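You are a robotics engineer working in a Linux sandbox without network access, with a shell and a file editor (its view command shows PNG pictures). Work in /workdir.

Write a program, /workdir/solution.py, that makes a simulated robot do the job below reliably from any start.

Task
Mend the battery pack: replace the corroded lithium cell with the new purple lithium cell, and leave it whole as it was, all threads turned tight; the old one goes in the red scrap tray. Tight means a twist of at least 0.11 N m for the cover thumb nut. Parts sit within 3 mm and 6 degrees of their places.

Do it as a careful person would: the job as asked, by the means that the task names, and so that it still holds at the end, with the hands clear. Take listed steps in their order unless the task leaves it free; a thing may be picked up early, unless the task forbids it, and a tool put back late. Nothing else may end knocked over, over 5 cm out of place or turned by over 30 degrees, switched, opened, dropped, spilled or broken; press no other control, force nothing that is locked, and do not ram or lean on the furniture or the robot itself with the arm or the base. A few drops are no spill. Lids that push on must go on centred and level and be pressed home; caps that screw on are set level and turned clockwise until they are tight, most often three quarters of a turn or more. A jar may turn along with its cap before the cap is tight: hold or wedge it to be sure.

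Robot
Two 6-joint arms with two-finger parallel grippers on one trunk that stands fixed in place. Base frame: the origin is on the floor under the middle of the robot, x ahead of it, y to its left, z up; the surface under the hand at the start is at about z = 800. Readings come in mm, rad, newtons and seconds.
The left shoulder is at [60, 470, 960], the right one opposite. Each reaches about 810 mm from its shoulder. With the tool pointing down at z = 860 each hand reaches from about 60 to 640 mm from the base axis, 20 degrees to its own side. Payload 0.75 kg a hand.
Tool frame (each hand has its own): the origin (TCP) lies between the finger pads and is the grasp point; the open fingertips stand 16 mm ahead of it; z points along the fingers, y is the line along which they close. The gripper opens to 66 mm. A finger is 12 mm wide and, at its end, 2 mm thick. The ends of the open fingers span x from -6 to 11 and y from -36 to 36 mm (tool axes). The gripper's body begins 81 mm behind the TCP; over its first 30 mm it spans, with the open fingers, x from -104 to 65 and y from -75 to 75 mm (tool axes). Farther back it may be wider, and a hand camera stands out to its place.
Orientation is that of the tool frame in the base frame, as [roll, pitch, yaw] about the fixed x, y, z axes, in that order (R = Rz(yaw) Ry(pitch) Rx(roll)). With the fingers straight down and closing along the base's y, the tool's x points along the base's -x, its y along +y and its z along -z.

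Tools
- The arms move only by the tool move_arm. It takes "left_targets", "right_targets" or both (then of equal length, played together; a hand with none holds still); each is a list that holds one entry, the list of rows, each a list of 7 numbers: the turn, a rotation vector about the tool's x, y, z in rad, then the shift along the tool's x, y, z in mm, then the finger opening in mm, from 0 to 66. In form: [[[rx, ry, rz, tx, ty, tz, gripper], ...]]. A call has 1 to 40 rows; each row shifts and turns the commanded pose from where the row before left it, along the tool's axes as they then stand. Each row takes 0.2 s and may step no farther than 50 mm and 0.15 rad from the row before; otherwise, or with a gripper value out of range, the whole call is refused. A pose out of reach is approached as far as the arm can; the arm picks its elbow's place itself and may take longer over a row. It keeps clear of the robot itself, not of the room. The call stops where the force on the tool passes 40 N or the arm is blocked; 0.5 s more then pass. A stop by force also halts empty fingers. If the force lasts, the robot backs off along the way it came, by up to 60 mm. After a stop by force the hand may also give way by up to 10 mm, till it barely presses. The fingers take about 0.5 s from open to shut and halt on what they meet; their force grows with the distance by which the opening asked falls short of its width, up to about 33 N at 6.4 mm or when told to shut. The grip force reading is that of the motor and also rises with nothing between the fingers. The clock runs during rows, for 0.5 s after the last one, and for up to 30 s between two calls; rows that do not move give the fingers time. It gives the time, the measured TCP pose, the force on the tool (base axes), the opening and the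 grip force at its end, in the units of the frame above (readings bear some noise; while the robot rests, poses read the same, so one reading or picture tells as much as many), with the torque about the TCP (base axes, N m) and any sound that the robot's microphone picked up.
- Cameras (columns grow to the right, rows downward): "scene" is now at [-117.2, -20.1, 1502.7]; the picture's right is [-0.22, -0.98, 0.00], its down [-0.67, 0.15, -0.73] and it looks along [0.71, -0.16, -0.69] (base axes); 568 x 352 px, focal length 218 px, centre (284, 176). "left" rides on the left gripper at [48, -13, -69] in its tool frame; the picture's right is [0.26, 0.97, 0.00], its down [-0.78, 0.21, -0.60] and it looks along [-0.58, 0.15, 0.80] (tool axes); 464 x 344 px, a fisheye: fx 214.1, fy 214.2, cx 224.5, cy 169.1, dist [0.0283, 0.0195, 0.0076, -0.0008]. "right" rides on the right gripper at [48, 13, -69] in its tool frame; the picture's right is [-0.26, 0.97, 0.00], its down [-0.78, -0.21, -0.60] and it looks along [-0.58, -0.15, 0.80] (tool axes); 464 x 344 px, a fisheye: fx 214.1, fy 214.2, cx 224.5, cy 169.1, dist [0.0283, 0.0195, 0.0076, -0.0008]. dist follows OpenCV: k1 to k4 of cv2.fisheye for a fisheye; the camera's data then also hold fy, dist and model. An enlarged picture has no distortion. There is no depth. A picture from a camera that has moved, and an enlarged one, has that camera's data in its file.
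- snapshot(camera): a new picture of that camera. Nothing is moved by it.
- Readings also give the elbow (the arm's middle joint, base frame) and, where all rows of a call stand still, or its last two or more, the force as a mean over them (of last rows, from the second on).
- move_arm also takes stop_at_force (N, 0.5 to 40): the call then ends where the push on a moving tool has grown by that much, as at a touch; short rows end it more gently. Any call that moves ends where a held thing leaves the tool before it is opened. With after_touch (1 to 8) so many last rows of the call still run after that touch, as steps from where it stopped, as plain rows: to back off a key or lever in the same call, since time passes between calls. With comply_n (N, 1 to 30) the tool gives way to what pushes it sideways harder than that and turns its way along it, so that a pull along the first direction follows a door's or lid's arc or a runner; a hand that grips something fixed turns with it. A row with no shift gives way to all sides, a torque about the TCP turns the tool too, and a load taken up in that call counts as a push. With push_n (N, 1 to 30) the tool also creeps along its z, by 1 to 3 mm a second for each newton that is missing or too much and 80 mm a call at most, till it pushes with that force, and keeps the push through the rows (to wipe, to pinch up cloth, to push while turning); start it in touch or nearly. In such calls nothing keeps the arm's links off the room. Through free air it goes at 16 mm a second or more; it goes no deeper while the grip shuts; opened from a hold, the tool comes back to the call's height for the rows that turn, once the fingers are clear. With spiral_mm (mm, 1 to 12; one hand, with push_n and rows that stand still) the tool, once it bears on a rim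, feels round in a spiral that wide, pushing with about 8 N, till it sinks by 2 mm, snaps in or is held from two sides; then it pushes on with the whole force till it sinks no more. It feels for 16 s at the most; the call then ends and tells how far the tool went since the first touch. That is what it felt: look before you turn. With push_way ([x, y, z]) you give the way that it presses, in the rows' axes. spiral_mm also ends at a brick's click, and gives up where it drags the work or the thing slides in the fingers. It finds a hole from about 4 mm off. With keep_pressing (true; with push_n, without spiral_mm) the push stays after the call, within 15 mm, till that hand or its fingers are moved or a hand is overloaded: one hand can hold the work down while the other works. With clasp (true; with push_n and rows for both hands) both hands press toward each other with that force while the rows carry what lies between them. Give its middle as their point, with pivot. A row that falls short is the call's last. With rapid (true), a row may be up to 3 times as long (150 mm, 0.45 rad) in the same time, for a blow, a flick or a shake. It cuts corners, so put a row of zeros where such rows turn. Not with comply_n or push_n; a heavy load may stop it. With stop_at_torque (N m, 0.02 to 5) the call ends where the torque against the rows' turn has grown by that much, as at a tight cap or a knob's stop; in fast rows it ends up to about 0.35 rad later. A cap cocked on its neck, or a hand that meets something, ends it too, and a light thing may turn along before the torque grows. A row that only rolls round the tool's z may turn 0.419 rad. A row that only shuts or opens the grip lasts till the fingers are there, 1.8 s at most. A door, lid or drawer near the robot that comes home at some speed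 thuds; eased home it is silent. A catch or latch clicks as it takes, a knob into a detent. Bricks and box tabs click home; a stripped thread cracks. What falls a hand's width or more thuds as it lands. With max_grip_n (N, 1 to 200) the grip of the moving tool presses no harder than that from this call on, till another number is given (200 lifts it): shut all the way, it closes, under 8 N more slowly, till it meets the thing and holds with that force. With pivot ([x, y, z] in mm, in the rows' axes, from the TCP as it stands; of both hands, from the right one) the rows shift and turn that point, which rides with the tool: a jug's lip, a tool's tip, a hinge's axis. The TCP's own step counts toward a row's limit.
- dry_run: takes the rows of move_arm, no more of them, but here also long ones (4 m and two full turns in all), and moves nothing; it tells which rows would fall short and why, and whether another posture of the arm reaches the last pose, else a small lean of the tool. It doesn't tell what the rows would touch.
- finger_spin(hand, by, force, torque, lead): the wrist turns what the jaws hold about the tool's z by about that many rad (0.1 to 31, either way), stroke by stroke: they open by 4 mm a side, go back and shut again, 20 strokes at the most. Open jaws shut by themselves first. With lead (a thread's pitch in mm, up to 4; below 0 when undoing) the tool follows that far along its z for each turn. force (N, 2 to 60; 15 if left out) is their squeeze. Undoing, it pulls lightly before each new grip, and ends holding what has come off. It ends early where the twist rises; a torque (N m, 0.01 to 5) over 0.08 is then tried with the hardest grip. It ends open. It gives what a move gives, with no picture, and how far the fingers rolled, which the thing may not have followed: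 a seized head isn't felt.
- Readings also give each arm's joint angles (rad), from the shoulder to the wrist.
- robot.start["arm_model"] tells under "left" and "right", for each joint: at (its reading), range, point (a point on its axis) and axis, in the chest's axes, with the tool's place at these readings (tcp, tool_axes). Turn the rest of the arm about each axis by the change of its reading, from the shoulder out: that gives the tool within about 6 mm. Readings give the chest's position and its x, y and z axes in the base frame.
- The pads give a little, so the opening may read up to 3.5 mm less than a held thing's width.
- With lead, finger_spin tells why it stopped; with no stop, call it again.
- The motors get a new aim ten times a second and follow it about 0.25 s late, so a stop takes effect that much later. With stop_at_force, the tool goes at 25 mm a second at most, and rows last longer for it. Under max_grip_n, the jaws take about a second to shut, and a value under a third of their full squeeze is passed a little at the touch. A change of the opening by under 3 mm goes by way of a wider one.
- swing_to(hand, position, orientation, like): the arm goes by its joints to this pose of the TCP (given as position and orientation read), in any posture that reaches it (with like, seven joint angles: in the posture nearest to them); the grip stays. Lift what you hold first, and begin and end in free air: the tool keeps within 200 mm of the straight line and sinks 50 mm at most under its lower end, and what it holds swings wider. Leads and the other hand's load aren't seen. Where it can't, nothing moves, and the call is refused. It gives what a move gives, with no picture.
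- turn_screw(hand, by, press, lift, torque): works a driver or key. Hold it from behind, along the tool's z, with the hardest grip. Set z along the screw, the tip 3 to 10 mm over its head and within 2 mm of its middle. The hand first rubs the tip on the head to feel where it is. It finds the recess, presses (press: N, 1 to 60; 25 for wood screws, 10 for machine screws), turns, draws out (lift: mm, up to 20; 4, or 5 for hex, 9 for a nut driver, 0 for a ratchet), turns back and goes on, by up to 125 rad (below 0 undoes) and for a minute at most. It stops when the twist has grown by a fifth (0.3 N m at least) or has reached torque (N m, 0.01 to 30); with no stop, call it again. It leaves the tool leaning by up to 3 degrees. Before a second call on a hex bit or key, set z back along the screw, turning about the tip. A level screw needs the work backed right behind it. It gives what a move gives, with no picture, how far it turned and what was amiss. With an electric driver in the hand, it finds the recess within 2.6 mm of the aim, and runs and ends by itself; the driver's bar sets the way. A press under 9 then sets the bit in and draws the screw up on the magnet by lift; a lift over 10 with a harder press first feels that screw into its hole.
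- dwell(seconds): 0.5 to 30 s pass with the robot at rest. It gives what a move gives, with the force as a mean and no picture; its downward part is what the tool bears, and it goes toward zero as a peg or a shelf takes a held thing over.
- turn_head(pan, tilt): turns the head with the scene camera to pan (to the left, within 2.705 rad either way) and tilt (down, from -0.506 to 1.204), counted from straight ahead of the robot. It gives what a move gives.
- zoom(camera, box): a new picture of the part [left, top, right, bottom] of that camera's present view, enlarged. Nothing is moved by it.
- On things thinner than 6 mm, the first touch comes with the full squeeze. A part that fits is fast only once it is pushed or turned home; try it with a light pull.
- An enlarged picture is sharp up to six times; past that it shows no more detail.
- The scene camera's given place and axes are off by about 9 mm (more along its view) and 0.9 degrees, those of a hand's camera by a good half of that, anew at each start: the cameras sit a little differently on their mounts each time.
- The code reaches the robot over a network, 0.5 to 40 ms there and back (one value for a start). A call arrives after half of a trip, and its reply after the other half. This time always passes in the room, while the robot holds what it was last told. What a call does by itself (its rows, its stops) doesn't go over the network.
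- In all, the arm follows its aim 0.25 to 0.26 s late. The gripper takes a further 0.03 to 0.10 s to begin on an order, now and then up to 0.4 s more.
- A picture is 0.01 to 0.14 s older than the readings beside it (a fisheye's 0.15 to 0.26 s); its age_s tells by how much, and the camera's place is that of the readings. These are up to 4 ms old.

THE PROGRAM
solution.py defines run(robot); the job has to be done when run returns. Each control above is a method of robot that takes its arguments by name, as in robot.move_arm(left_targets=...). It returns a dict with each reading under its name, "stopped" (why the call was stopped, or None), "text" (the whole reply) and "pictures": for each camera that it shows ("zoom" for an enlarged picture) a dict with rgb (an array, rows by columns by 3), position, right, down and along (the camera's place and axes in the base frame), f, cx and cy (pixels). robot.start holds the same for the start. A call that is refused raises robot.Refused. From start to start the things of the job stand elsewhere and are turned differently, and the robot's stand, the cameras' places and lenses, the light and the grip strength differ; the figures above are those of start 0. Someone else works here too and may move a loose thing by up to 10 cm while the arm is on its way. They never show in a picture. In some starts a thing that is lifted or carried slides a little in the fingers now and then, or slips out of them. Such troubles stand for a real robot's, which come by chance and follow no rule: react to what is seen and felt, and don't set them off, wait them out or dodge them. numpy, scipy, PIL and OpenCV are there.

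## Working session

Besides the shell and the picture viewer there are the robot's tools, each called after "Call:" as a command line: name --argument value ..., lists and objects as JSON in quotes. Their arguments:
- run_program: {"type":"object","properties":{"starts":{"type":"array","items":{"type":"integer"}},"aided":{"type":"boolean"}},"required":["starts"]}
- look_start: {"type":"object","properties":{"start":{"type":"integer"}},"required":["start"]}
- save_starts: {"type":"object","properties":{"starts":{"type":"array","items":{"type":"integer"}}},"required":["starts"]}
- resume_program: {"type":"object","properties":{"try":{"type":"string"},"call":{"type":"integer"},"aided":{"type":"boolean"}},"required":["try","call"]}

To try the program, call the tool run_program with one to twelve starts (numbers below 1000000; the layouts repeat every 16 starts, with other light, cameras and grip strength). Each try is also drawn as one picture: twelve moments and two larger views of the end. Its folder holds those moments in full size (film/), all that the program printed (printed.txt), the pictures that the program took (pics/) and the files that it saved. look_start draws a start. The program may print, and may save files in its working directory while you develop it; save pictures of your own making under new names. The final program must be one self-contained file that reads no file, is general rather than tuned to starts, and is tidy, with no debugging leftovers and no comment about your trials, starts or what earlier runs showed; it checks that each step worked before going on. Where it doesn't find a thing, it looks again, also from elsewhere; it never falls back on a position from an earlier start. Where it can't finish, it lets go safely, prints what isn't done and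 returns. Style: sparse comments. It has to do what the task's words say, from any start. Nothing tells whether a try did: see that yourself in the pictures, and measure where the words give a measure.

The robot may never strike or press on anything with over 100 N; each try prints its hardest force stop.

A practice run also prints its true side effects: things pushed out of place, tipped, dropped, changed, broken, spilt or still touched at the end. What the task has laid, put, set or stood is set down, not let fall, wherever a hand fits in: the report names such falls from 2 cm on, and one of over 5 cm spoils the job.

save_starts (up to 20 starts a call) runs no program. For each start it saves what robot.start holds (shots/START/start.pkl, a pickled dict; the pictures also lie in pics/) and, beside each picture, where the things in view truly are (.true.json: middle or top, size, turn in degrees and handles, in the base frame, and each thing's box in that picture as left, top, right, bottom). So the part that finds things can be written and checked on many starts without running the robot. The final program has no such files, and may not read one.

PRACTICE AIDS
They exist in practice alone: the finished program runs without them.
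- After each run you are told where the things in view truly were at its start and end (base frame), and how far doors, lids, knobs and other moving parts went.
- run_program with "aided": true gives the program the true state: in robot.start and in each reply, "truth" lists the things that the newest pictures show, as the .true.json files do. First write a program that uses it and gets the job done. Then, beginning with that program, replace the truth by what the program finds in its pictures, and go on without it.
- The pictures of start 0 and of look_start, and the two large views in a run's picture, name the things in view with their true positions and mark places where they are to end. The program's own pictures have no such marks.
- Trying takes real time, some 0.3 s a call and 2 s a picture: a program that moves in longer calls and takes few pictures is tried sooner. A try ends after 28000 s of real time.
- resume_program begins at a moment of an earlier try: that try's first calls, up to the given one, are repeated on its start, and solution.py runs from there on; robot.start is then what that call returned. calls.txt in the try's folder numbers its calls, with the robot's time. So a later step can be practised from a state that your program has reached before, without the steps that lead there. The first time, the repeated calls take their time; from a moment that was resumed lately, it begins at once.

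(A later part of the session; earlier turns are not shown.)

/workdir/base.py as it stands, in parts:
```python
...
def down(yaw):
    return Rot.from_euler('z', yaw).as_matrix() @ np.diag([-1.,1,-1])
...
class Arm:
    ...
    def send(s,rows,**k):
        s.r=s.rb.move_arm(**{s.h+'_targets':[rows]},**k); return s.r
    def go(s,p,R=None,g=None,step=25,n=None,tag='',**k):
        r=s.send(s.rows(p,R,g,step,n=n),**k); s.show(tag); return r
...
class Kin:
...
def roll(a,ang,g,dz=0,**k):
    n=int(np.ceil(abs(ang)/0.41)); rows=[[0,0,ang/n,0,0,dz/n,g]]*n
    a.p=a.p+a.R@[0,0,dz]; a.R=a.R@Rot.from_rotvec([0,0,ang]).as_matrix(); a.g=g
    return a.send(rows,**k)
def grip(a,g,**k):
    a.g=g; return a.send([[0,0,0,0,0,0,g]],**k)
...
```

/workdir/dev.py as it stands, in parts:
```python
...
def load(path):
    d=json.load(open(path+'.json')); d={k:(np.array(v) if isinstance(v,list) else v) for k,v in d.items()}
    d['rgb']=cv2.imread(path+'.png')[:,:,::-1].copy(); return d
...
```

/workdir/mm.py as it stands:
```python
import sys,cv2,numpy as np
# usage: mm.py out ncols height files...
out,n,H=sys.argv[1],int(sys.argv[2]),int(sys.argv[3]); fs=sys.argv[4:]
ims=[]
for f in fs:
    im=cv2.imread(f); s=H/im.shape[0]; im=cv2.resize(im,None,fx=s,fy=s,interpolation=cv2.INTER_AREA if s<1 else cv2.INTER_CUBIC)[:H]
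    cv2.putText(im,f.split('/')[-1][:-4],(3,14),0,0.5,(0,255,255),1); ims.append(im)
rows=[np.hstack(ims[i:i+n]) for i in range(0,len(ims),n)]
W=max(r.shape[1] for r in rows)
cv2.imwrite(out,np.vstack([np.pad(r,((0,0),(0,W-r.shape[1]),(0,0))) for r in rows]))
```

```bash
cd /workdir; D=$(ls -d runs/* | tail -1); cat $D/printed.txt | cut -c1-200; cd $D/pics;  python3 /workdir/mm.py /workdir/pics/a.png 5 350 $(ls *zoom.png)
```

```text
 t 3.0 cmd [ 250. -350. 1050.] err [2.1 1.3 0.9] [ 0.63 -0.4  -0.12] q [0.565, -0.433, 0.0, 2.026, -0.002, 1.553, 0.564] F [4.4, 2.6, 2.4] T [0.12, -0.22, 0.0] op 65.9 0.0 None
 t 5.1 cmd [353. 125. 940.] err [ 1.2 -0.6  5.4] [-0.09 -0.29  0.02] q [0.867, 0.363, 0.0, 1.457, -0.003, 1.318, 0.867] F [-0.2, 0.6, 2.1] T [0.17, 0.07, 0.01] op 30.0 0.0 None
      settle 0 [ 1.2 -0.6 15.4] [ -0.07  11.87  34.45   2.84 -41.88  -1.05] [1.5 5.  8.  3.  6.  3. ] [ -1.5 -18.   -8.   -3.   -6.   -3. ]
      settle 1 [ 1.  -1.3  0.8] [ 0.57 -3.27  7.95 -1.75 -2.7   1.66] [ 1.5   1.73 15.95  1.25  6.    3.  ] [ -1.5 -18.   -8.   -3.   -8.7  -3. ]
      settle 2 [-1.   0.9 -4. ] [ -0.18  -1.44 -11.73  -0.52  10.66   0.59] [1.5  1.73 4.22 1.25 6.   3.  ] [ -1.5  -19.44  -8.    -3.52   1.95  -3.  ]
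      settle 3 [-0.5  0.3  0.1] [-0.43 -1.15  2.15  0.04 -5.68  0.14] [1.5  1.73 4.22 1.25 0.32 3.  ] [ -1.5  -21.44  -5.85  -3.52   1.95  -3.  ]
      settle 4 [0.  0.  2.2] [-0.22  3.77  1.71  0.52 -2.97 -0.78] [1.5  1.73 6.22 1.25 0.32 3.  ] [ -1.5  -17.66  -5.85  -3.52  -1.02  -3.  ]
      settle 5 [-0.1  0.   1.2] [-0.39  3.02 -0.57  0.52  0.07 -0.94] [1.5  4.75 5.65 1.25 0.32 3.  ] [ -1.5  -17.66  -5.85  -3.52  -0.96  -3.  ]
      settle 6 [-0.1  0.   1. ] [-0.39  2.82 -0.97  0.52  0.65 -0.94] [1.5  7.57 5.65 1.25 0.32 3.  ] [ -1.5  -17.66  -5.85  -3.52  -0.96  -3.  ]
      settle 7 [ 0.3 -0.6 -1.2] [-0.7  -5.94  5.21  0.83 -3.3  -0.54] [1.5  1.63 5.65 1.25 0.32 3.  ] [ -1.5  -17.66  -0.64  -3.52  -0.96  -3.  ]
      settle 8 [ 0.2 -0.7 -1.1] [-0.68 -6.3   6.12  0.04 -4.5  -0.29] [ 1.5   1.63 11.77  1.25  0.32  3.  ] [ -3.5  -23.96  -0.64  -3.52  -5.46  -3.  ]
      settle 9 [0.2 0.4 0.9] [ 0.6   4.91 -4.61  0.74  5.03  1.98] [1.5  1.63 7.16 1.25 0.32 3.  ] [ -2.9  -19.05  -0.64  -3.52  -0.43  -3.  ]
   settled 9 [-0.5  1.   1.3] [ 1.09  3.67 -1.26 -1.18 -4.17  3.02] []
 15.5 [353.8, 125.1, 931.3] q7 -2.827 F [-1.9, 2.6, -0.5] Tz 0.0 op 30.0 0.1 []
      settle 0 [0.8 0.1 1.3] [ 1.75  2.01  1.35 -0.61 -0.02 -5.48] [ 1.5   4.86  7.16  1.25 -2.12  3.  ] [ -2.9  -19.05  -1.89  -3.52  -0.43  -3.  ]
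      settle 1 [0.8 0.2 1.2] [ 0.29  2.77 -0.2   3.19  1.7  -2.05] [ 1.79  7.62  6.97  1.25 -2.12  3.  ] [ -2.9  -19.05  -1.89  -3.52  -0.43  -5.05]
      settle 2 [ 0.   0.1 -2.7] [ 0.56 -5.69 -0.43 -1.    1.18  0.46] [ 1.79  1.93  6.97  0.25 -0.94  3.  ] [ -2.9  -19.05  -1.89  -3.52  -0.43  -5.05]
      settle 3 [ 0.3  0.7 -2.1] [ 0.4  -3.57 -1.7   2.63  1.32  0.21] [ 1.79  1.93  6.97  0.25 -0.94  3.  ] [ -2.9  -22.62  -1.89  -3.52  -0.43  -5.05]
      settle 4 [ 0.1  0.5 -0.2] [-0.36 -1.12  1.05  2.94 -2.93  0.39] [ 1.79  1.93  6.97  3.19 -0.94  3.  ] [ -2.9  -23.74  -0.83  -3.52  -0.43  -5.05]
      settle 5 [0.7 0.1 2.2] [-0.01  3.7   1.82  3.16 -1.23  0.67] [ 1.79  1.93  8.97  6.35 -0.94  3.  ] [ -2.9  -20.04  -0.83  -3.52  -1.67  -5.05]
      settle 6 [-0.2  0.4  1.6] [ 0.64  4.53 -1.56 -0.96 -0.58  2.51] [ 1.79  6.46  7.4   5.39 -0.94  3.  ] [ -2.9  -20.04  -0.83  -3.52  -1.67  -5.05]
      settle 7 [-0.7  0.3 -0.5] [-0.23  0.6  -2.68 -1.23  0.36  1.72] [ 1.56  7.06  7.4   5.39 -0.94  3.  ] [ -2.9  -20.04  -3.51  -3.52  -1.67  -5.05]
      settle 8 [-0.7  0.2 -0.7] [-0.38  0.14 -2.67 -1.22  0.8   1.58] [ 1.56  7.06  7.4   5.39 -0.94  3.  ] [ -2.9  -20.04  -6.19  -3.52  -1.67  -5.05]
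      settle 9 [ 0.5 -0.9  1.2] [-0.04 -0.57  5.06 -0.96 -2.11  1.83] [ 1.56  7.06  7.4   5.39 -0.94  3.  ] [ -2.9  -20.04  -1.12  -3.52  -1.67  -5.05]
   settled 9 [ 0.5 -0.6  0.3] [-0.53 -1.12  2.81  1.22  0.03  0.71] []
      settle 0 [ 0.5 -0.6 22.3] [ -0.53  20.62  45.15   1.22 -64.05   0.7 ] [ 1.56  7.06 10.6   5.39 -0.94  3.  ] [ -2.9  -20.04  -1.12  -3.52  -2.22  -5.05]
      settle 1 [ 0.4  0.  -0.6] [ 0.14 -2.43  1.78  1.3  -0.79  1.27] [ 1.56  4.63 12.39  5.39 -0.94  3.  ] [ -2.9  -20.04  -1.12  -3.52  -3.01  -5.05]
      settle 2 [-0.1  0.6 -1.1] [ 0.42 -1.76 -1.08  0.65 -0.5   1.78] [ 1.56  4.63 11.31  5.39 -0.94  3.  ] [ -2.9  -21.81  -1.12  -3.52  -3.01  -5.05]
      settle 3 [0.2 0.3 0.8] [ 0.52  1.14  1.    0.6  -2.32  1.9 ] [ 1.56  4.63 11.31  5.39 -0.94  3.  ] [ -2.9  -20.66  -0.12  -3.52  -3.01  -5.05]
      settle 4 [-0.6  1.1 -1.5] [ 0.29 -0.04 -5.29  0.66  1.99  1.65] [ 1.56  4.59  6.02  5.39 -0.94  3.  ] [ -2.9  -20.66  -0.12  -3.52  -1.01  -5.05]
      settle 5 [-0.1  0.4 -0.5] [ 0.4  -2.73  2.62  0.01 -5.13  1.99] [ 1.56  4.59  6.02  5.39 -6.07  3.  ] [ -2.9  -20.66   2.5   -3.52  -1.01  -5.05]
      settle 6 [-0.3 -0.1 -0.2] [ 0.26 -2.76  3.73 -2.2  -5.56  4.61] [ 1.56  4.59  9.75  5.39 -6.07  3.  ] [ -2.9  -23.42   2.5   -3.52  -6.58  -5.05]
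   settled 6 [ 0.5 -1.3 -0.4] [-0.03 -1.54  1.04 -2.39  5.38  4.42] []
    battery case [356.0, 79.0, 849.0] [122.0, 46.0, 98.0] -86.0 0 [800.0, 898.0]
    cover thumb nut [353.0, 125.0, 894.0] [18.0, 18.0, 11.0] -86.0 0 [889.0, 900.0]
    cover thumb nut [360.0, 32.0, 894.0] [18.0, 18.0, 11.0] -86.0 0 [889.0, 900.0]
grip 29.8 [353.1, 123.5, 907.7] q7 -2.84 F [2.2, -3.5, -0.5] Tz -0.02 op 16.3 33.2 []
turn 33.1 [353.8, 124.1, 908.0] q7 2.759 F [4.1, -4.2, 1.8] Tz 0.02 op 15.6 33.1 []
    battery case [356.0, 80.0, 849.0] [122.0, 46.0, 98.0] -87.0 0 [800.0, 898.0]
    cover thumb nut [354.0, 127.0, 895.0] [18.0, 18.0, 11.0] -135.0 0 [890.0, 901.0]
    cover thumb nut [359.0, 33.0, 895.0] [18.0, 18.0, 11.0] -87.0 0 [889.0, 900.0]
back 37.3 [353.5, 125.2, 907.8] q7 -2.831 F [0.7, -0.3, -0.9] Tz -0.01 op 27.6 0.0 []
grip 38.3 [353.0, 124.8, 907.9] q7 -2.834 F [0.8, -2.0, -0.5] Tz 0.03 op 15.8 33.3 []
turn 41.6 [354.4, 125.1, 908.2] q7 2.759 F [1.1, -1.6, 0.5] Tz 0.0 op 15.8 33.0 []
    battery case [356.0, 80.0, 849.0] [122.0, 46.0, 98.0] -88.0 0 [800.0, 898.0]
    cover thumb nut [354.0, 127.0, 896.0] [18.0, 18.0, 11.0] 180.0 0 [890.0, 901.0]
    cover thumb nut [358.0, 34.0, 895.0] [18.0, 18.0, 11.0] -88.0 0 [889.0, 900.0]
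back 46.1 [354.2, 125.3, 908.3] q7 -2.822 F [2.5, -2.5, 0.5] Tz 0.01 op 27.7 0.0 []
grip 47.0 [354.2, 125.2, 908.3] q7 -2.831 F [1.6, -0.7, 0.3] Tz 0.02 op 15.8 33.0 []
turn 50.3 [353.8, 125.2, 909.1] q7 2.758 F [1.9, -2.2, 3.5] Tz 0.02 op 15.8 32.9 []
    battery case [356.0, 81.0, 849.0] [122.0, 46.0, 98.0] -88.0 0 [800.0, 898.0]
    cover thumb nut [354.0, 128.0, 896.0] [18.0, 18.0, 11.0] 135.0 0 [891.0, 902.0]
    cover thumb nut [358.0, 34.0, 895.0] [18.0, 18.0, 11.0] -88.0 0 [889.0, 900.0]
back 54.6 [353.7, 124.7, 909.1] q7 -2.829 F [0.6, -0.6, -1.3] Tz -0.05 op 27.7 0.0 []
grip 55.5 [353.6, 125.1, 909.1] q7 -2.833 F [-0.6, 1.3, 0.0] Tz 0.1 op 15.8 33.2 []
turn 58.8 [353.2, 125.0, 909.7] q7 2.758 F [0.8, -0.5, 0.6] Tz -0.03 op 15.8 32.9 []
    battery case [355.0, 82.0, 849.0] [122.0, 46.0, 98.0] -87.0 0 [800.0, 898.0]
    cover thumb nut [353.0, 129.0, 897.0] [18.0, 18.0, 11.0] 91.0 1 [891.0, 903.0]
    cover thumb nut [358.0, 35.0, 895.0] [18.0, 18.0, 11.0] -87.0 0 [889.0, 900.0]
back 63.2 [353.6, 124.9, 909.8] q7 -2.831 F [2.7, -2.6, 1.3] Tz 0.02 op 27.7 0.0 []
grip 64.1 [353.9, 125.2, 909.7] q7 -2.834 F [2.7, -2.3, -0.2] Tz -0.03 op 15.6 33.1 []
turn 67.5 [353.5, 124.8, 910.4] q7 2.754 F [0.1, -0.1, -0.1] Tz -0.02 op 15.8 33.3 []
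    battery case [355.0, 83.0, 849.0] [122.0, 46.0, 98.0] -87.0 1 [800.0, 899.0]
    cover thumb nut [352.0, 129.0, 898.0] [18.0, 18.0, 11.0] 46.0 1 [892.0, 903.0]
    cover thumb nut [358.0, 36.0, 895.0] [18.0, 18.0, 11.0] -87.0 1 [889.0, 900.0]
back 71.7 [353.6, 124.5, 910.4] q7 -2.827 F [1.0, -1.0, -0.1] Tz 0.02 op 27.6 0.1 []
grip 72.6 [354.5, 125.4, 910.0] q7 -2.833 F [1.5, 0.2, -1.1] Tz 0.06 op 15.8 32.9 []
turn 75.9 [353.4, 125.3, 910.6] q7 2.756 F [-0.5, -0.6, -0.1] Tz 0.0 op 15.6 32.6 []
    battery case [362.0, 86.0, 849.0] [122.0, 46.0, 98.0] -76.0 1 [800.0, 899.0]
    cover thumb nut [352.0, 131.0, 899.0] [18.0, 18.0, 11.0] 1.0 1 [893.0, 904.0]
    cover thumb nut [375.0, 40.0, 895.0] [18.0, 18.0, 11.0] -76.0 1 [889.0, 901.0]
back 80.2 [352.9, 124.4, 910.9] q7 -2.827 F [-0.1, -0.1, -1.0] Tz -0.02 op 27.6 0.1 []
grip 81.1 [354.5, 125.4, 911.1] q7 -2.834 F [-1.7, 1.9, 0.2] Tz 0.01 op 10.6 33.1 []
turn 84.4 [354.6, 124.4, 912.3] q7 2.756 F [1.1, 0.2, 2.9] Tz 0.03 op 10.6 33.4 []
    battery case [357.0, 88.0, 850.0] [122.0, 46.0, 98.0] -85.0 2 [800.0, 899.0]
    cover thumb nut [352.0, 136.0, 899.0] [18.0, 18.0, 11.0] -24.0 1 [894.0, 905.0]
    cover thumb nut [360.0, 42.0, 895.0] [18.0, 18.0, 11.0] -85.0 2 [889.0, 901.0]
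back 88.4 [358.3, 129.2, 912.2] q7 -2.824 F [1.8, 0.2, 1.4] Tz 0.05 op 27.9 1.3 []
grip 89.3 [355.5, 126.8, 912.2] q7 -2.841 F [-1.4, 3.0, 1.4] Tz -0.06 op 12.3 33.5 []
turn 90.3 [353.6, 125.5, 912.1] q7 -2.505 F [-0.4, 1.9, 0.6] Tz 0.0 op 0.0 26.0 ['stopped in row 3 (left hand): the held thing left the tool; the commanded pose is now the measured one']
    battery case [368.0, 75.0, 850.0] [122.0, 46.0, 98.0] -92.0 2 [800.0, 900.0]
    cover thumb nut [371.0, 122.0, 899.0] [18.0, 18.0, 11.0] -177.0 2 [893.0, 905.0]
    cover thumb nut [368.0, 28.0, 895.0] [18.0, 18.0, 11.0] -92.0 2 [889.0, 901.0]
back 92.2 [352.3, 124.7, 912.0] q7 -3.058 F [-0.4, 0.9, -0.3] Tz 0.01 op 27.9 0.0 ['left hand out of reach, approached as far as the arm can: row 2 (row 2: joint 6 at its end (1 is at the shoulder); s
```

View /workdir/pics/a.png

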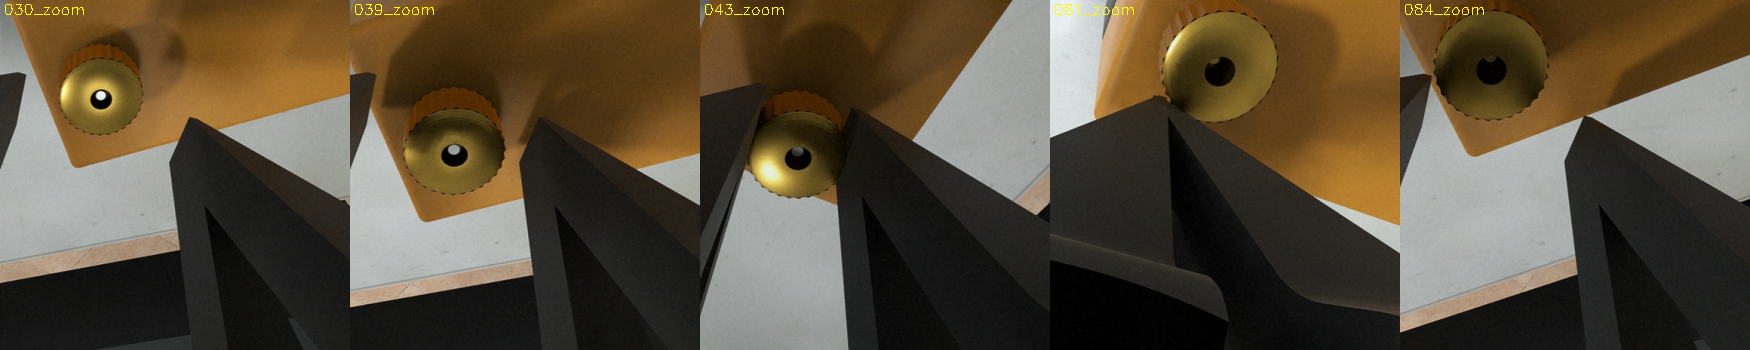

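```bash
cd /workdir; cat >> base.py <<'E'
def proj(p,X):
    X=np.atleast_2d(X); R=np.array([p['right'],p['down'],p['along']]); c=(X-p['position'])@R.T
    if p.get('model')=='fisheye':
        r=np.hypot(c[:,0],c[:,1]); th=np.arctan2(r,c[:,2]); k=p['dist']; td=th*(1+k[0]*th**2+k[1]*th**4+k[2]*th**6+k[3]*th**8)
        return np.c_[p['cx']+p['f']*td*c[:,0]/r, p['cy']+p['fy']*td*c[:,1]/r]
    return np.c_[p['cx']+p['f']*c[:,0]/c[:,2], p['cy']+p['f']*c[:,1]/c[:,2]]
E
cat base.py - > solution.py <<'E'
def run(robot):
    T={t['name']:t for t in robot.start['truth']}
    c=np.array(T['battery case']['centre']); yaw=np.radians(T['battery case']['yaw'])
    h='left' if c[1]>0 else 'right'; o='right' if h=='left' else 'left'; sg=1 if h=='left' else -1
    a=Arm(robot,h); a.k=Kin(robot.start,h)
    b=Arm(robot,o); b.go([250,-sg*380,1050])
    data=[]
    def shot(tag,box=None):
        a.send([[0,0,0,0,0,0,a.g]]); r=a.r
        f=robot.snapshot(camera=h)['pictures'][h]
        z=robot.zoom(camera=h,box=box)['pictures']['zoom'] if box else None
        data.append(dict(tag=tag,r={k:v for k,v in r.items() if k not in('pictures','truth')},f=f,z=z,cmd=(a.p.copy(),a.R.copy())))
    a.go([300,sg*250,950],down(0))
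    for g in (66,45,28,16,0):
        grip(a,g); shot(f'g{g}',[140,80,320,200] if h=='left' else [130,80,310,200])
    grip(a,66)
    P=np.array([c[0],c[1],975.])
    a.go(P,down(0))
    q7=a.r[h+'_joint angles'][6]
    roll(a,(q7+2.8) if h=='left' else (2.8-q7),66)
    shot('roll')
    for s in (-1,1):
        for i in range(7):
            roll(a,s*0.8,66); shot(f'roll{s}')
    a.go(P,down(-1.5)); a.go(P,down(0))
    for rv in ([.2,0,0],[0,0,0],[-.2,0,0],[0,0,0],[0,.2,0],[0,0,0],[0,-.2,0],[0,0,0]):
        a.go(P,Rot.from_rotvec(rv).as_matrix()@down(0)); shot('tilt')
    for d in ([-50,0,0],[0,0,0],[0,50*sg,0],[0,0,0],[0,0,50],[0,0,0],[0,0,-35],[0,0,0]):
        a.go(P+d,down(0)); shot('shift')
    pickle.dump(dict(h=h,data=data,start={k:v for k,v in robot.start.items()}),open('cal.pkl','wb'))
E
```

```text
(no output)
```

Call:
run_program --starts '[0,4,12,14]' --aided true

```text
start 0: the program ran to its end; ended at 78 s after 119 calls; force stops 0; side effects: none; picture: runs/006_start0/film.png
truly, at the start (base frame, mm): battery case middle [356.0, 79.0, 849.0], turned -86.0 degrees; purple lithium cell middle [330.0, -83.0, 832.0], turned 130.0 degrees; orange battery cover middle [356.0, 79.0, 865.0], turned -86.0 degrees; cover thumb nut middle [353.0, 125.0, 894.0], turned -86.0 degrees; cover thumb nut middle [360.0, 32.0, 894.0], turned -86.0 degrees; red scrap tray top [421.0, -153.0, 804.0], turned -9.0 degrees; red scrap tray middle [421.0, -153.0, 812.0], turned -9.0 degrees; steel parts dish middle [570.0, -100.0, 821.0], turned -90.0 degrees; parts scale tare button middle [524.0, 75.0, 819.0], slid to -0.0 (shut 0.0, open 2.0); purple spare board middle [495.0, 295.0, 804.0], turned -113.0 degrees; parts scale middle [610.0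, 130.0, 809.0], turned -90.0 degrees; pliers middle [581.0, 229.0, 807.0], turned 2.0 degrees; silver rechargeable cell middle [540.0, 330.0, 807.0], turned 169.0 degrees; blue rechargeable cell middle [570.0, 330.0, 807.0], turned 174.0 degrees
truly, at the end (base frame, mm): battery case middle [356.0, 79.0, 849.0], turned -86.0 degrees; purple lithium cell middle [330.0, -83.0, 832.0], turned 130.0 degrees; orange battery cover middle [356.0, 79.0, 865.0], turned -86.0 degrees; cover thumb nut middle [353.0, 125.0, 894.0], turned -86.0 degrees; cover thumb nut middle [360.0, 32.0, 894.0], turned -86.0 degrees; red scrap tray top [421.0, -153.0, 804.0], turned -9.0 degrees; parts scale tare button middle [524.0, 75.0, 819.0], slid to -0.0 (shut 0.0, open 2.0); red scrap tray middle [421.0, -153.0, 812.0], turned -9.0 degrees; parts scale middle [610.0, 130.0, 809.0], turned -90.0 degrees; pliers middle [581.0, 229.0, 807.0], turned 2.0 degrees; purple spare board middle [495.0, 295.0, 804.0], turned -113.0 degrees; steel parts dish middle [570.0, -100.0, 821.0], turned -90.0 degrees; silver rechargeable cell middle [540.0, 330.0, 807.0], turned 169.0 degrees; blue rechargeable cell middle [570.0, 330.0, 807.0], turned 174.0 degrees; green rechargeable cell middle [600.0, 330.0, 807.0], turned 180.0 degrees; flux pen middle [604.0, 387.0, 807.0], turned -97.0 degrees
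truly, parts that move: parts scale tare button slides from 0 (shut) to 2 (open) mm: -0 at the start, -0 to -0 on the way, -0 at the end
0 None
 t 55.6 cmd [356.  79. 975.] err [ 1.6 -1.1 -7.4] [1.05 0.4  0.2 ] q [0.873, 0.391, 0.0, 1.351, 0.127, 1.269, 0.846] F [6.6, -7.7, 0.4] T [0.11, 0.07, -0.02] op 65.9 0.0 None
 t 57.3 cmd [356.  79. 975.] err [-0.6  0.3 -0.1] [-0.21  0.   -0.09] q [0.923, 0.476, 0.0, 1.176, 0.002, 1.487, 0.92] F [-5.9, 7.6, -2.8] T [-0.12, 0.0, 0.02] op 65.9 0.1 None
 t 58.9 cmd [356.  79. 975.] err [0.  1.2 0.8] [ 0.03 -0.46 -0.21] q [0.862, 0.576, 0.0, 1.018, 0.145, 1.672, 0.864] F [-6.7, 8.3, -3.0] T [-0.04, -0.11, 0.05] op 65.9 0.0 None
 t 60.6 cmd [356.  79. 975.] err [ 0.4 -1.7 -8.2] [ 0.78  1.09 -0.39] q [0.922, 0.506, 0.0, 1.154, 0.007, 1.504, 0.915] F [7.6, -8.4, 0.5] T [0.04, 0.12, 0.01] op 65.9 0.0 None
 t 62.2 cmd [356.  79. 975.] err [ 0.5 -2.  -7.5] [ 0.82  1.03 -0.05] q [0.988, 0.422, 0.0, 1.3, -0.164, 1.333, 1.018] F [5.9, -8.7, 1.5] T [0.08, 0.12, 0.04] op 65.9 0.1 None
 t 64.0 cmd [356.  79. 975.] err [-0.5  0.8  0.8] [ 0.03 -0.4   0.09] q [0.925, 0.473, 0.0, 1.182, -0.005, 1.484, 0.927] F [-5.4, 7.9, -2.2] T [-0.09, -0.14, 0.01] op 65.9 0.0 None
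 t 65.7 cmd [306.  79. 975.] err [ 0.8 -2.3 -7.4] [ 0.84  0.23 -0.21] q [1.012, 0.396, 0.0, 1.33, -0.003, 1.429, 1.009] F [5.6, -7.9, 1.3] T [0.13, 0.02, 0.0] op 65.9 0.1 None
 t 67.3 cmd [356.  79. 975.] err [-1.1  0.7  0.7] [ 0.03 -0.23  0.21] q [0.925, 0.473, 0.0, 1.18, -0.003, 1.487, 0.929] F [-5.4, 7.5, -2.0] T [-0.08, -0.14, -0.01] op 65.9 0.1 None
 t 69.0 cmd [356. 129. 975.] err [ 1.4 -2.3 -7.1] [0.66 0.4  0.2 ] q [0.859, 0.36, 0.0, 1.386, -0.002, 1.41, 0.86] F [5.8, -7.0, 1.8] T [0.11, 0.05, 0.02] op 65.9 0.1 None
 t 70.6 cmd [356.  79. 975.] err [-1.1  0.4  0.3] [-0.03 -0.17 -0.09] q [0.925, 0.475, 0.0, 1.178, -0.002, 1.487, 0.922] F [-5.1, 7.3, -1.9] T [-0.08, -0.12, 0.02] op 65.9 0.0 None
 t 72.3 cmd [ 356.   79. 1025.] err [-1.1  0.  -1.5] [ 0.09 -0.06 -0.09] q [0.925, 0.476, 0.0, 1.014, -0.002, 1.651, 0.923] F [-4.2, 6.9, -4.2] T [-0.1, -0.1, 0.01] op 65.9 0.0 None
 t 73.9 cmd [356.  79. 975.] err [ 0.1 -1.1  3. ] [-0.21 -0.29 -0.02] q [0.925, 0.478, 0.0, 1.162, -0.002, 1.494, 0.923] F [0.7, -2.1, 2.1] T [0.11, 0.07, 0.03] op 65.9 0.1 None
 t 75.6 cmd [356.  79. 940.] err [ 0.8 -1.3  5. ] [-0.38 -0.52  0.03] q [0.925, 0.492, 0.0, 1.251, -0.002, 1.386, 0.923] F [0.9, -1.9, 2.7] T [0.15, 0.03, -0.02] op 65.9 0.1 None
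 t 77.2 cmd [356.  79. 975.] err [-0.9  0.2 -8.8] [ 0.72  0.4  -0.04] q [0.925, 0.492, 0.0, 1.18, -0.002, 1.484, 0.923] F [-2.3, 1.6, -2.9] T [-0.08, -0.12, -0.01] op 65.9 0.1 None

start 4: the program ran to its end; ended at 73 s after 119 calls; force stops 0; side effects: none; picture: runs/006_start4/film.png
truly, at the start (base frame, mm): battery case middle [419.0, -77.0, 849.0], turned -99.0 degrees; purple lithium cell middle [388.0, -175.0, 832.0], turned -150.0 degrees; orange battery cover middle [419.0, -77.0, 865.0], turned -99.0 degrees; cover thumb nut middle [412.0, -124.0, 894.0], turned -99.0 degrees; red scrap tray top [310.0, -165.0, 804.0], turned -90.0 degrees; parts scale tare button middle [524.0, 75.0, 819.0], slid to -0.0 (shut 0.0, open 2.0); red scrap tray middle [310.0, -165.0, 812.0], turned -90.0 degrees; parts scale middle [610.0, 130.0, 809.0], turned -90.0 degrees; steel parts dish middle [570.0, -100.0, 821.0], turned -90.0 degrees; pliers middle [581.0, 229.0, 807.0], turned 2.0 degrees; purple spare board middle [495.0, 295.0, 804.0], turned -113.0 degrees; silver rechargeable cell middle [540.0, 330.0, 807.0], turned 169.0 degrees; blue rechargeable cell middle [570.0, 330.0, 807.0], turned 174.0 degrees; green rechargeable cell middle [600.0, 330.0, 807.0], turned 180.0 degrees
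truly, at the end (base frame, mm): battery case middle [419.0, -77.0, 849.0], turned -99.0 degrees; purple lithium cell middle [388.0, -175.0, 832.0], turned -150.0 degrees; orange battery cover middle [419.0, -77.0, 865.0], turned -99.0 degrees; cover thumb nut middle [426.0, -31.0, 894.0], turned -99.0 degrees; cover thumb nut middle [412.0, -124.0, 894.0], turned -99.0 degrees; red scrap tray top [310.0, -165.0, 804.0], turned -90.0 degrees; red scrap tray middle [310.0, -165.0, 812.0], turned -90.0 degrees; steel parts dish middle [570.0, -100.0, 821.0], turned -90.0 degrees; parts scale tare button middle [524.0, 75.0, 819.0], slid to -0.0 (shut 0.0, open 2.0); parts scale middle [610.0, 130.0, 809.0], turned -90.0 degrees; sponge middle [740.0, -140.0, 816.0]; purple spare board middle [495.0, 295.0, 804.0], turned -113.0 degrees; pliers middle [581.0, 229.0, 807.0], turned 2.0 degrees; silver rechargeable cell middle [540.0, 330.0, 807.0], turned 169.0 degrees; wing nut middle [508.0, 535.0, 807.0], turned -50.0 degrees; circuit board with a cold joint middle [550.0, 470.0, 806.0], turned -84.0 degrees
truly, parts that move: parts scale tare button slides from 0 (shut) to 2 (open) mm: -0 at the start, -0 to -0 on the way, -0 at the end
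.  1.] [ 0.02  0.11 -0.03] q [0.88, 0.89, 0.0, 0.449, -0.134, 1.957, 0.838] F [-7.5, -9.9, -3.6] T [0.06, 0.04, -0.02] op 65.8 0.1 None
 t 52.4 cmd [419. -77. 975.] err [  1.1  -0.4 -10. ] [-1.12  0.81 -0.31] q [0.829, 0.696, 0.0, 0.831, -0.003, 1.639, 0.834] F [10.5, 11.6, 1.6] T [-0.08, -0.03, -0.03] op 65.8 0.1 None
 t 54.2 cmd [419. -77. 975.] err [ 0.8 -0.3  0.7] [-0.09 -0.17 -0.07] q [0.777, 0.859, 0.0, 0.508, 0.147, 1.915, 0.819] F [-10.8, -10.9, -3.5] T [0.04, -0.14, -0.02] op 65.8 0.0 None
 t 55.8 cmd [419. -77. 975.] err [ -0.2   1.9 -10.6] [-0.72  1.09  0.1 ] q [0.831, 0.696, 0.0, 0.834, 0.007, 1.634, 0.827] F [10.6, 10.7, 2.5] T [-0.01, 0.05, 0.04] op 65.8 0.1 None
 t 57.5 cmd [419. -77. 975.] err [ 0.2  1.9 -9.4] [-0.71  1.03  0.36] q [0.888, 0.572, 0.0, 1.058, -0.148, 1.407, 0.895] F [8.0, 10.6, 1.6] T [-0.04, 0.12, 0.0] op 65.8 0.1 None
 t 59.1 cmd [419. -77. 975.] err [ 0.3 -1.7  0.9] [-0.32 -0.29 -0.09] q [0.831, 0.665, 0.0, 0.853, -0.007, 1.625, 0.833] F [-8.6, -8.8, -2.8] T [0.02, -0.14, -0.01] op 65.8 0.0 None
 t 60.8 cmd [369. -77. 975.] err [ 1.1  1.8 -6.3] [-1.01  0.51  0.21] q [0.906, 0.545, 0.0, 1.084, -0.003, 1.532, 0.902] F [7.7, 9.4, 1.4] T [-0.07, 0.06, 0.01] op 65.8 0.0 None
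 t 62.4 cmd [419. -77. 975.] err [-1.1 -1.4  0.7] [-0.32 -0.11 -0.38] q [0.833, 0.663, 0.0, 0.857, -0.003, 1.625, 0.838] F [-8.6, -8.5, -2.8] T [0.06, -0.13, -0.04] op 65.8 0.1 None
 t 64.0 cmd [ 419. -127.  975.] err [ 0.4 -0.5 -7.3] [-0.89  0.58 -0.37] q [0.763, 0.522, 0.0, 1.126, -0.003, 1.513, 0.768] F [9.3, 8.0, 0.2] T [-0.14, 0.07, -0.02] op 65.8 0.1 None
 t 65.8 cmd [419. -77. 975.] err [-3.  -1.2  1.6] [-0.21 -0.    0.21] q [0.834, 0.656, 0.0, 0.864, -0.002, 1.625, 0.831] F [-8.2, -9.2, -4.0] T [0.08, -0.12, -0.02] op 65.8 0.0 None
 t 67.4 cmd [ 419.  -77. 1025.] err [-1.  -1.   0.2] [-0.21  0.   -0.09] q [0.831, 0.712, 0.0, 0.599, -0.002, 1.833, 0.831] F [-9.4, -9.9, -3.9] T [0.06, -0.08, -0.01] op 65.8 0.1 None
 t 69.1 cmd [419. -77. 975.] err [  1.2   1.4 -11.2] [-1.07  0.8  -0.02] q [0.831, 0.702, 0.0, 0.826, -0.002, 1.639, 0.831] F [11.4, 10.6, 1.8] T [-0.1, 0.05, 0.04] op 65.8 0.0 None
 t 70.7 cmd [419. -77. 940.] err [  0.    0.2 -11.4] [-1.01  0.69 -0.03] q [0.833, 0.696, 0.0, 0.955, -0.002, 1.513, 0.831] F [9.7, 10.3, 1.2] T [-0.1, 0.07, 0.02] op 65.8 0.0 None
 t 72.3 cmd [419. -77. 975.] err [ -0.4  -0.7 -15.9] [-1.41  1.15 -0.08] q [0.831, 0.695, 0.0, 0.855, -0.002, 1.623, 0.831] F [0.6, -0.3, -3.7] T [0.07, -0.08, 0.0] op 65.8 0.0 None

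start 12: the program ran to its end; ended at 76 s after 119 calls; force stops 0; side effects: none; picture: runs/006_start12/film.png
truly, at the start (base frame, mm): battery case middle [322.0, 161.0, 849.0], turned -95.0 degrees; purple lithium cell middle [413.0, 71.0, 832.0], turned 27.0 degrees; orange battery cover middle [322.0, 161.0, 865.0], turned -95.0 degrees; cover thumb nut middle [326.0, 208.0, 894.0], turned -95.0 degrees; cover thumb nut middle [318.0, 114.0, 894.0], turned -95.0 degrees; red scrap tray top [319.0, -94.0, 804.0], turned 25.0 degrees; red scrap tray middle [319.0, -94.0, 812.0], turned 25.0 degrees; purple spare board middle [495.0, 295.0, 804.0], turned -113.0 degrees; silver rechargeable cell middle [540.0, 330.0, 807.0], turned 169.0 degrees; blue rechargeable cell middle [570.0, 330.0, 807.0], turned 174.0 degrees; parts scale tare button middle [524.0, 75.0, 819.0], slid to -0.0 (shut 0.0, open 2.0); pliers middle [581.0, 229.0, 807.0], turned 2.0 degrees; green rechargeable cell middle [600.0, 330.0, 807.0], turned 180.0 degrees; circuit board with a cold joint middle [550.0, 470.0, 806.0], turned -84.0 degrees; flux pen middle [604.0, 387.0, 807.0], turned -97.0 degrees; steel parts dish middle [570.0, -100.0, 821.0], turned -90.0 degrees
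truly, at the end (base frame, mm): battery case middle [322.0, 161.0, 849.0], turned -95.0 degrees; purple lithium cell middle [413.0, 71.0, 832.0], turned 27.0 degrees; orange battery cover middle [322.0, 161.0, 865.0], turned -95.0 degrees; cover thumb nut middle [326.0, 208.0, 894.0], turned -95.0 degrees; cover thumb nut middle [318.0, 114.0, 894.0], turned -95.0 degrees; red scrap tray top [319.0, -94.0, 804.0], turned 25.0 degrees; parts scale tare button middle [524.0, 75.0, 819.0], slid to -0.0 (shut 0.0, open 2.0); purple spare board middle [495.0, 295.0, 804.0], turned -113.0 degrees; pliers middle [581.0, 229.0, 807.0], turned 2.0 degrees; red scrap tray middle [319.0, -94.0, 812.0], turned 25.0 degrees; silver rechargeable cell middle [540.0, 330.0, 807.0], turned 169.0 degrees; parts scale middle [610.0, 130.0, 809.0], turned -90.0 degrees; blue rechargeable cell middle [570.0, 330.0, 807.0], turned 174.0 degrees; green rechargeable cell middle [600.0, 330.0, 807.0], turned 180.0 degrees; steel parts dish middle [570.0, -100.0, 821.0], turned -90.0 degrees; flux pen middle [604.0, 387.0, 807.0], turned -97.0 degrees
truly, parts that move: parts scale tare button slides from 0 (shut) to 2 (open) mm: -0 at the start, -0 to -0 on the way, -0 at the end
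.0 None
 t 53.6 cmd [322. 161. 975.] err [ 1.7  0.  -4. ] [ 0.94 -0.   -0.09] q [0.801, 0.108, 0.0, 1.747, 0.14, 1.157, 0.752] F [4.8, -4.8, 0.0] T [0.13, 0.07, -0.05] op 65.9 0.0 None
 t 55.2 cmd [322. 161. 975.] err [-0.4  1.6  0. ] [-0.21  0.   -0.09] q [0.864, 0.178, 0.0, 1.628, 0.003, 1.335, 0.86] F [-3.4, 4.6, -1.8] T [-0.14, -0.02, -0.01] op 65.9 0.0 None
 t 56.9 cmd [322. 161. 975.] err [0.  1.6 0.5] [ 0.37 -0.46  0.02] q [0.799, 0.269, 0.0, 1.51, 0.134, 1.504, 0.78] F [-5.8, 3.8, -2.1] T [-0.04, -0.12, 0.03] op 65.9 0.1 None
 t 58.5 cmd [322. 161. 975.] err [ 1.5 -0.8 -4.3] [ 0.78  0.69 -0.04] q [0.866, 0.204, 0.0, 1.607, 0.002, 1.349, 0.864] F [5.8, -6.0, 0.6] T [0.04, 0.11, 0.02] op 65.9 0.1 None
 t 60.2 cmd [322. 161. 975.] err [ 0.6 -0.6 -4.9] [0.99 0.57 0.23] q [0.948, 0.129, 0.0, 1.726, -0.176, 1.196, 1.005] F [4.8, -5.5, 0.3] T [0.1, 0.12, 0.01] op 65.9 0.0 None
 t 61.8 cmd [322. 161. 975.] err [-1.1  1.4 -0.1] [ 0.49 -0.63 -0.09] q [0.874, 0.178, 0.0, 1.628, -0.014, 1.335, 0.874] F [-4.5, 4.5, -2.3] T [-0.08, -0.14, -0.01] op 65.9 0.0 None
 t 63.5 cmd [272. 161. 975.] err [ 2.6  0.1 -3.6] [ 0.89  0.23 -0.38] q [0.967, 0.105, 0.0, 1.742, -0.005, 1.311, 0.962] F [4.4, -5.6, 0.9] T [0.15, 0.08, -0.04] op 65.9 0.0 None
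 t 65.1 cmd [322. 161. 975.] err [-0.9  2.2 -0.3] [ 0.32 -0.17 -0.21] q [0.869, 0.178, 0.0, 1.63, -0.007, 1.337, 0.867] F [-3.8, 4.6, -2.0] T [-0.09, -0.18, 0.0] op 65.9 0.1 None
 t 66.7 cmd [322. 211. 975.] err [ 1.7 -1.3 -3.8] [ 0.78  0.29 -0.21] q [0.782, 0.086, 0.0, 1.766, -0.005, 1.304, 0.778] F [4.3, -4.6, 1.4] T [0.15, 0.05, 0.02] op 65.9 0.1 None
 t 68.4 cmd [322. 161. 975.] err [-0.4  2.6 -0.2] [ 0.21 -0.17 -0.21] q [0.867, 0.176, 0.0, 1.63, -0.005, 1.335, 0.864] F [-4.3, 3.9, -2.4] T [-0.12, -0.08, 0.03] op 65.9 0.0 None
 t 70.0 cmd [ 322.  161. 1025.] err [ 0.6  1.2 -9.6] [ 1.12  0.52 -0.04] q [0.867, 0.171, 0.0, 1.501, -0.005, 1.489, 0.866] F [0.5, -2.0, -3.1] T [-0.1, -0.07, 0.0] op 65.9 0.1 None
 t 71.7 cmd [322. 161. 975.] err [1.1 0.7 5.1] [-0.21 -0.63 -0.09] q [0.867, 0.175, 0.0, 1.616, -0.005, 1.344, 0.866] F [1.0, -0.4, 2.4] T [0.09, 0.11, 0.0] op 65.9 0.1 None
 t 73.3 cmd [322. 161. 940.] err [ 2.1 -0.3  4.6] [-0.21 -0.63 -0.09] q [0.867, 0.211, 0.0, 1.688, -0.005, 1.234, 0.867] F [0.6, -0.3, 2.5] T [0.11, 0.11, 0.01] op 65.9 0.0 None
 t 74.9 cmd [322. 161. 975.] err [ 0.1  1.9 -9.4] [1.12 0.46 0.03] q [0.867, 0.199, 0.0, 1.63, -0.005, 1.332, 0.867] F [0.3, 0.0, -3.3] T [-0.16, -0.08, -0.02] op 65.9 0.0 None

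start 14: the program ran to its end; ended at 74 s after 119 calls; force stops 0; side effects: none; picture: runs/006_start14/film.png
truly, at the start (base frame, mm): battery case middle [429.0, -8.0, 849.0], turned -88.0 degrees; purple lithium cell middle [344.0, -122.0, 832.0], turned 130.0 degrees; orange battery cover middle [429.0, -8.0, 865.0], turned -88.0 degrees; cover thumb nut middle [427.0, 39.0, 894.0], turned -88.0 degrees; cover thumb nut middle [431.0, -55.0, 894.0], turned -88.0 degrees; red scrap tray top [433.0, -183.0, 804.0], turned 15.0 degrees; red scrap tray middle [433.0, -183.0, 812.0], turned 15.0 degrees; steel parts dish middle [620.0, -150.0, 821.0], turned -90.0 degrees; parts scale tare button middle [574.0, 25.0, 819.0], slid to -0.0 (shut 0.0, open 2.0); purple spare board middle [545.0, 245.0, 804.0], turned -113.0 degrees
truly, at the end (base frame, mm): battery case middle [429.0, -8.0, 849.0], turned -88.0 degrees; purple lithium cell middle [344.0, -122.0, 832.0], turned 130.0 degrees; orange battery cover middle [429.0, -8.0, 865.0], turned -88.0 degrees; cover thumb nut middle [427.0, 39.0, 894.0], turned -88.0 degrees; cover thumb nut middle [431.0, -55.0, 894.0], turned -88.0 degrees; red scrap tray top [433.0, -183.0, 804.0], turned 15.0 degrees; red scrap tray middle [433.0, -183.0, 812.0], turned 15.0 degrees; parts scale tare button middle [574.0, 25.0, 819.0], slid to -0.0 (shut 0.0, open 2.0); steel parts dish middle [620.0, -150.0, 821.0], turned -90.0 degrees; parts scale middle [660.0, 80.0, 809.0], turned -90.0 degrees; pliers middle [631.0, 179.0, 807.0], turned 2.0 degrees; purple spare board middle [545.0, 245.0, 804.0], turned -113.0 degrees; silver rechargeable cell middle [590.0, 280.0, 807.0], turned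 169.0 degrees; blue rechargeable cell middle [620.0, 280.0, 807.0], turned 174.0 degrees; wing nut middle [558.0, 485.0, 807.0], turned -50.0 degrees; large washer middle [553.0, 525.0, 801.0], turned -10.0 degrees
truly, parts that move: parts scale tare button slides from 0 (shut) to 2 (open) mm: -0 at the start, -0 to -0 on the way, -0 at the end
[-12.5 -22.   -0.7] [11.25 -0.12 -0.08] q [0.89, 0.998, 0.0, 0.229, -0.002, 1.916, 0.892] F [1.2, 1.3, 0.6] T [0.11, 0.05, 0.03] op 65.9 0.1 None
 t 52.9 cmd [429.  -8. 975.] err [-11.  -21.6 -12.3] [ 9.95  0.28 -0.12] q [0.846, 0.719, 0.0, 0.81, 0.119, 1.487, 0.845] F [8.5, 10.7, 0.8] T [-0.07, -0.04, -0.01] op 65.9 0.1 None
 t 54.6 cmd [429.  -8. 975.] err [-13.4 -23.5  -1.6] [10.72 -0.4  -0.25] q [0.796, 0.883, 0.0, 0.483, 0.274, 1.773, 0.834] F [-8.2, -9.4, -2.0] T [0.05, -0.15, -0.08] op 65.9 0.0 None
 t 56.2 cmd [429.  -8. 975.] err [-14.1 -22.  -15.4] [9.89 1.04 0.  ] q [0.846, 0.714, 0.0, 0.829, 0.129, 1.482, 0.841] F [8.4, 11.2, 0.7] T [0.0, 0.06, 0.05] op 65.9 0.0 None
 t 58.0 cmd [429.  -8. 975.] err [-13.5 -22.8 -15.9] [ 9.84  0.97 -0.09] q [0.904, 0.593, 0.0, 1.052, -0.04, 1.25, 0.93] F [7.9, 9.2, -0.1] T [-0.08, 0.11, -0.04] op 65.9 0.0 None
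 t 59.7 cmd [429.  -8. 975.] err [-14.3 -25.1  -3.2] [10.69 -0.65 -0.15] q [0.848, 0.672, 0.0, 0.864, 0.117, 1.459, 0.845] F [-6.3, -7.8, -2.3] T [0.01, -0.14, -0.06] op 65.9 0.0 None
 t 61.3 cmd [379.  -8. 975.] err [-13.3 -20.7 -14.2] [9.89 0.59 0.16] q [0.923, 0.565, 0.0, 1.084, 0.117, 1.361, 0.904] F [6.6, 8.6, 0.9] T [-0.08, 0.12, 0.05] op 65.9 0.2 None
 t 62.9 cmd [429.  -8. 975.] err [-12.3 -25.1  -4.3] [10.69 -0.27 -0.47] q [0.845, 0.682, 0.0, 0.848, 0.12, 1.468, 0.848] F [-6.8, -7.7, -2.2] T [0.03, -0.15, -0.03] op 65.9 0.1 None
 t 64.5 cmd [429. -58. 975.] err [-11.8 -20.8 -22.7] [ 9.89  0.65 -0.49] q [0.782, 0.555, 0.0, 1.133, 0.134, 1.342, 0.766] F [7.3, 8.0, 1.0] T [-0.12, 0.03, 0.03] op 65.9 0.1 None
 t 66.3 cmd [429.  -8. 975.] err [-14.9 -23.3  -3.3] [10.92  0.01  0.09] q [0.846, 0.681, 0.0, 0.85, 0.127, 1.47, 0.841] F [-7.9, -9.5, -2.9] T [0.2, -0.07, 0.05] op 65.9 0.0 None
 t 68.0 cmd [ 429.   -8. 1025.] err [-15.7 -32.2  -6.3] [10.63  0.12  0.08] q [0.838, 0.679, 0.0, 0.695, 0.126, 1.63, 0.852] F [-5.9, -7.7, -4.2] T [0.11, -0.05, 0.02] op 65.9 0.0 None
 t 69.6 cmd [429.  -8. 975.] err [-12.8 -22.8   2.8] [11.21 -0.33 -0.41] q [0.845, 0.684, 0.0, 0.822, 0.126, 1.484, 0.85] F [0.1, 0.0, 2.0] T [-0.08, 0.14, 0.01] op 65.9 0.0 None
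 t 71.2 cmd [429.  -8. 940.] err [-12.1 -17.1   1.8] [11.09 -0.27 -0.41] q [0.852, 0.709, 0.0, 0.901, 0.126, 1.384, 0.843] F [0.6, 1.1, 1.7] T [-0.07, 0.13, 0.02] op 65.9 0.1 None
 t 72.8 cmd [429.  -8. 975.] err [-13.5 -23.5 -15.2] [10.    0.79 -0.16] q [0.845, 0.707, 0.0, 0.841, 0.126, 1.473, 0.843] F [-2.4, -1.4, -3.5] T [0.15, -0.06, -0.01] op 65.9 0.1 None
```

```bash
cd /workdir; ls runs/006_start0; python3 - <<'E'
import pickle,cv2,numpy as np
rows=[]
for s in (0,12,4):
    D=pickle.load(open(f'runs/006_start{s}/cal.pkl','rb'))
    rows.append(np.hstack([cv2.resize(d['z']['rgb'],(420,280)) for d in [D['data'][i] for i in (0,2,3,4)]]))
    print([ (d['z']['rgb'].shape,d['z']['f'],d['r'][D['h']+'_opening']) for d in D['data'][:5]], D['data'][0]['f']['f'], D['data'][0]['f']['cx'], D['data'][0]['f']['cy'],D['data'][0]['f']['dist'])
cv2.imwrite('pics/a.png',np.vstack(rows)[:,:,::-1])
E
```

```text
cal.pkl
calls.txt
film
film.png
pics
printed.txt
solution.py
[((464, 464, 3), 493.4, 65.9), ((464, 464, 3), 493.4, 45.0), ((464, 464, 3), 493.4, 27.9), ((464, 464, 3), 493.4, 16.0), ((464, 464, 3), 493.4, 0.0)] 214.1 224.5 169.1 [ 0.0283  0.0195  0.0076 -0.0008]
[((464, 464, 3), 493.4, 65.9), ((464, 464, 3), 493.4, 45.1), ((464, 464, 3), 493.4, 28.1), ((464, 464, 3), 493.4, 15.9), ((464, 464, 3), 493.4, 0.0)] 214.1 224.5 169.1 [ 0.0283  0.0195  0.0076 -0.0008]
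[((464, 464, 3), 493.7, 66.0), ((464, 464, 3), 493.7, 45.1), ((464, 464, 3), 493.7, 28.1), ((464, 464, 3), 493.7, 16.1), ((464, 464, 3), 493.7, 0.0)] 214.1 224.5 169.1 [ 0.0283  0.0195  0.0076 -0.0008]
```

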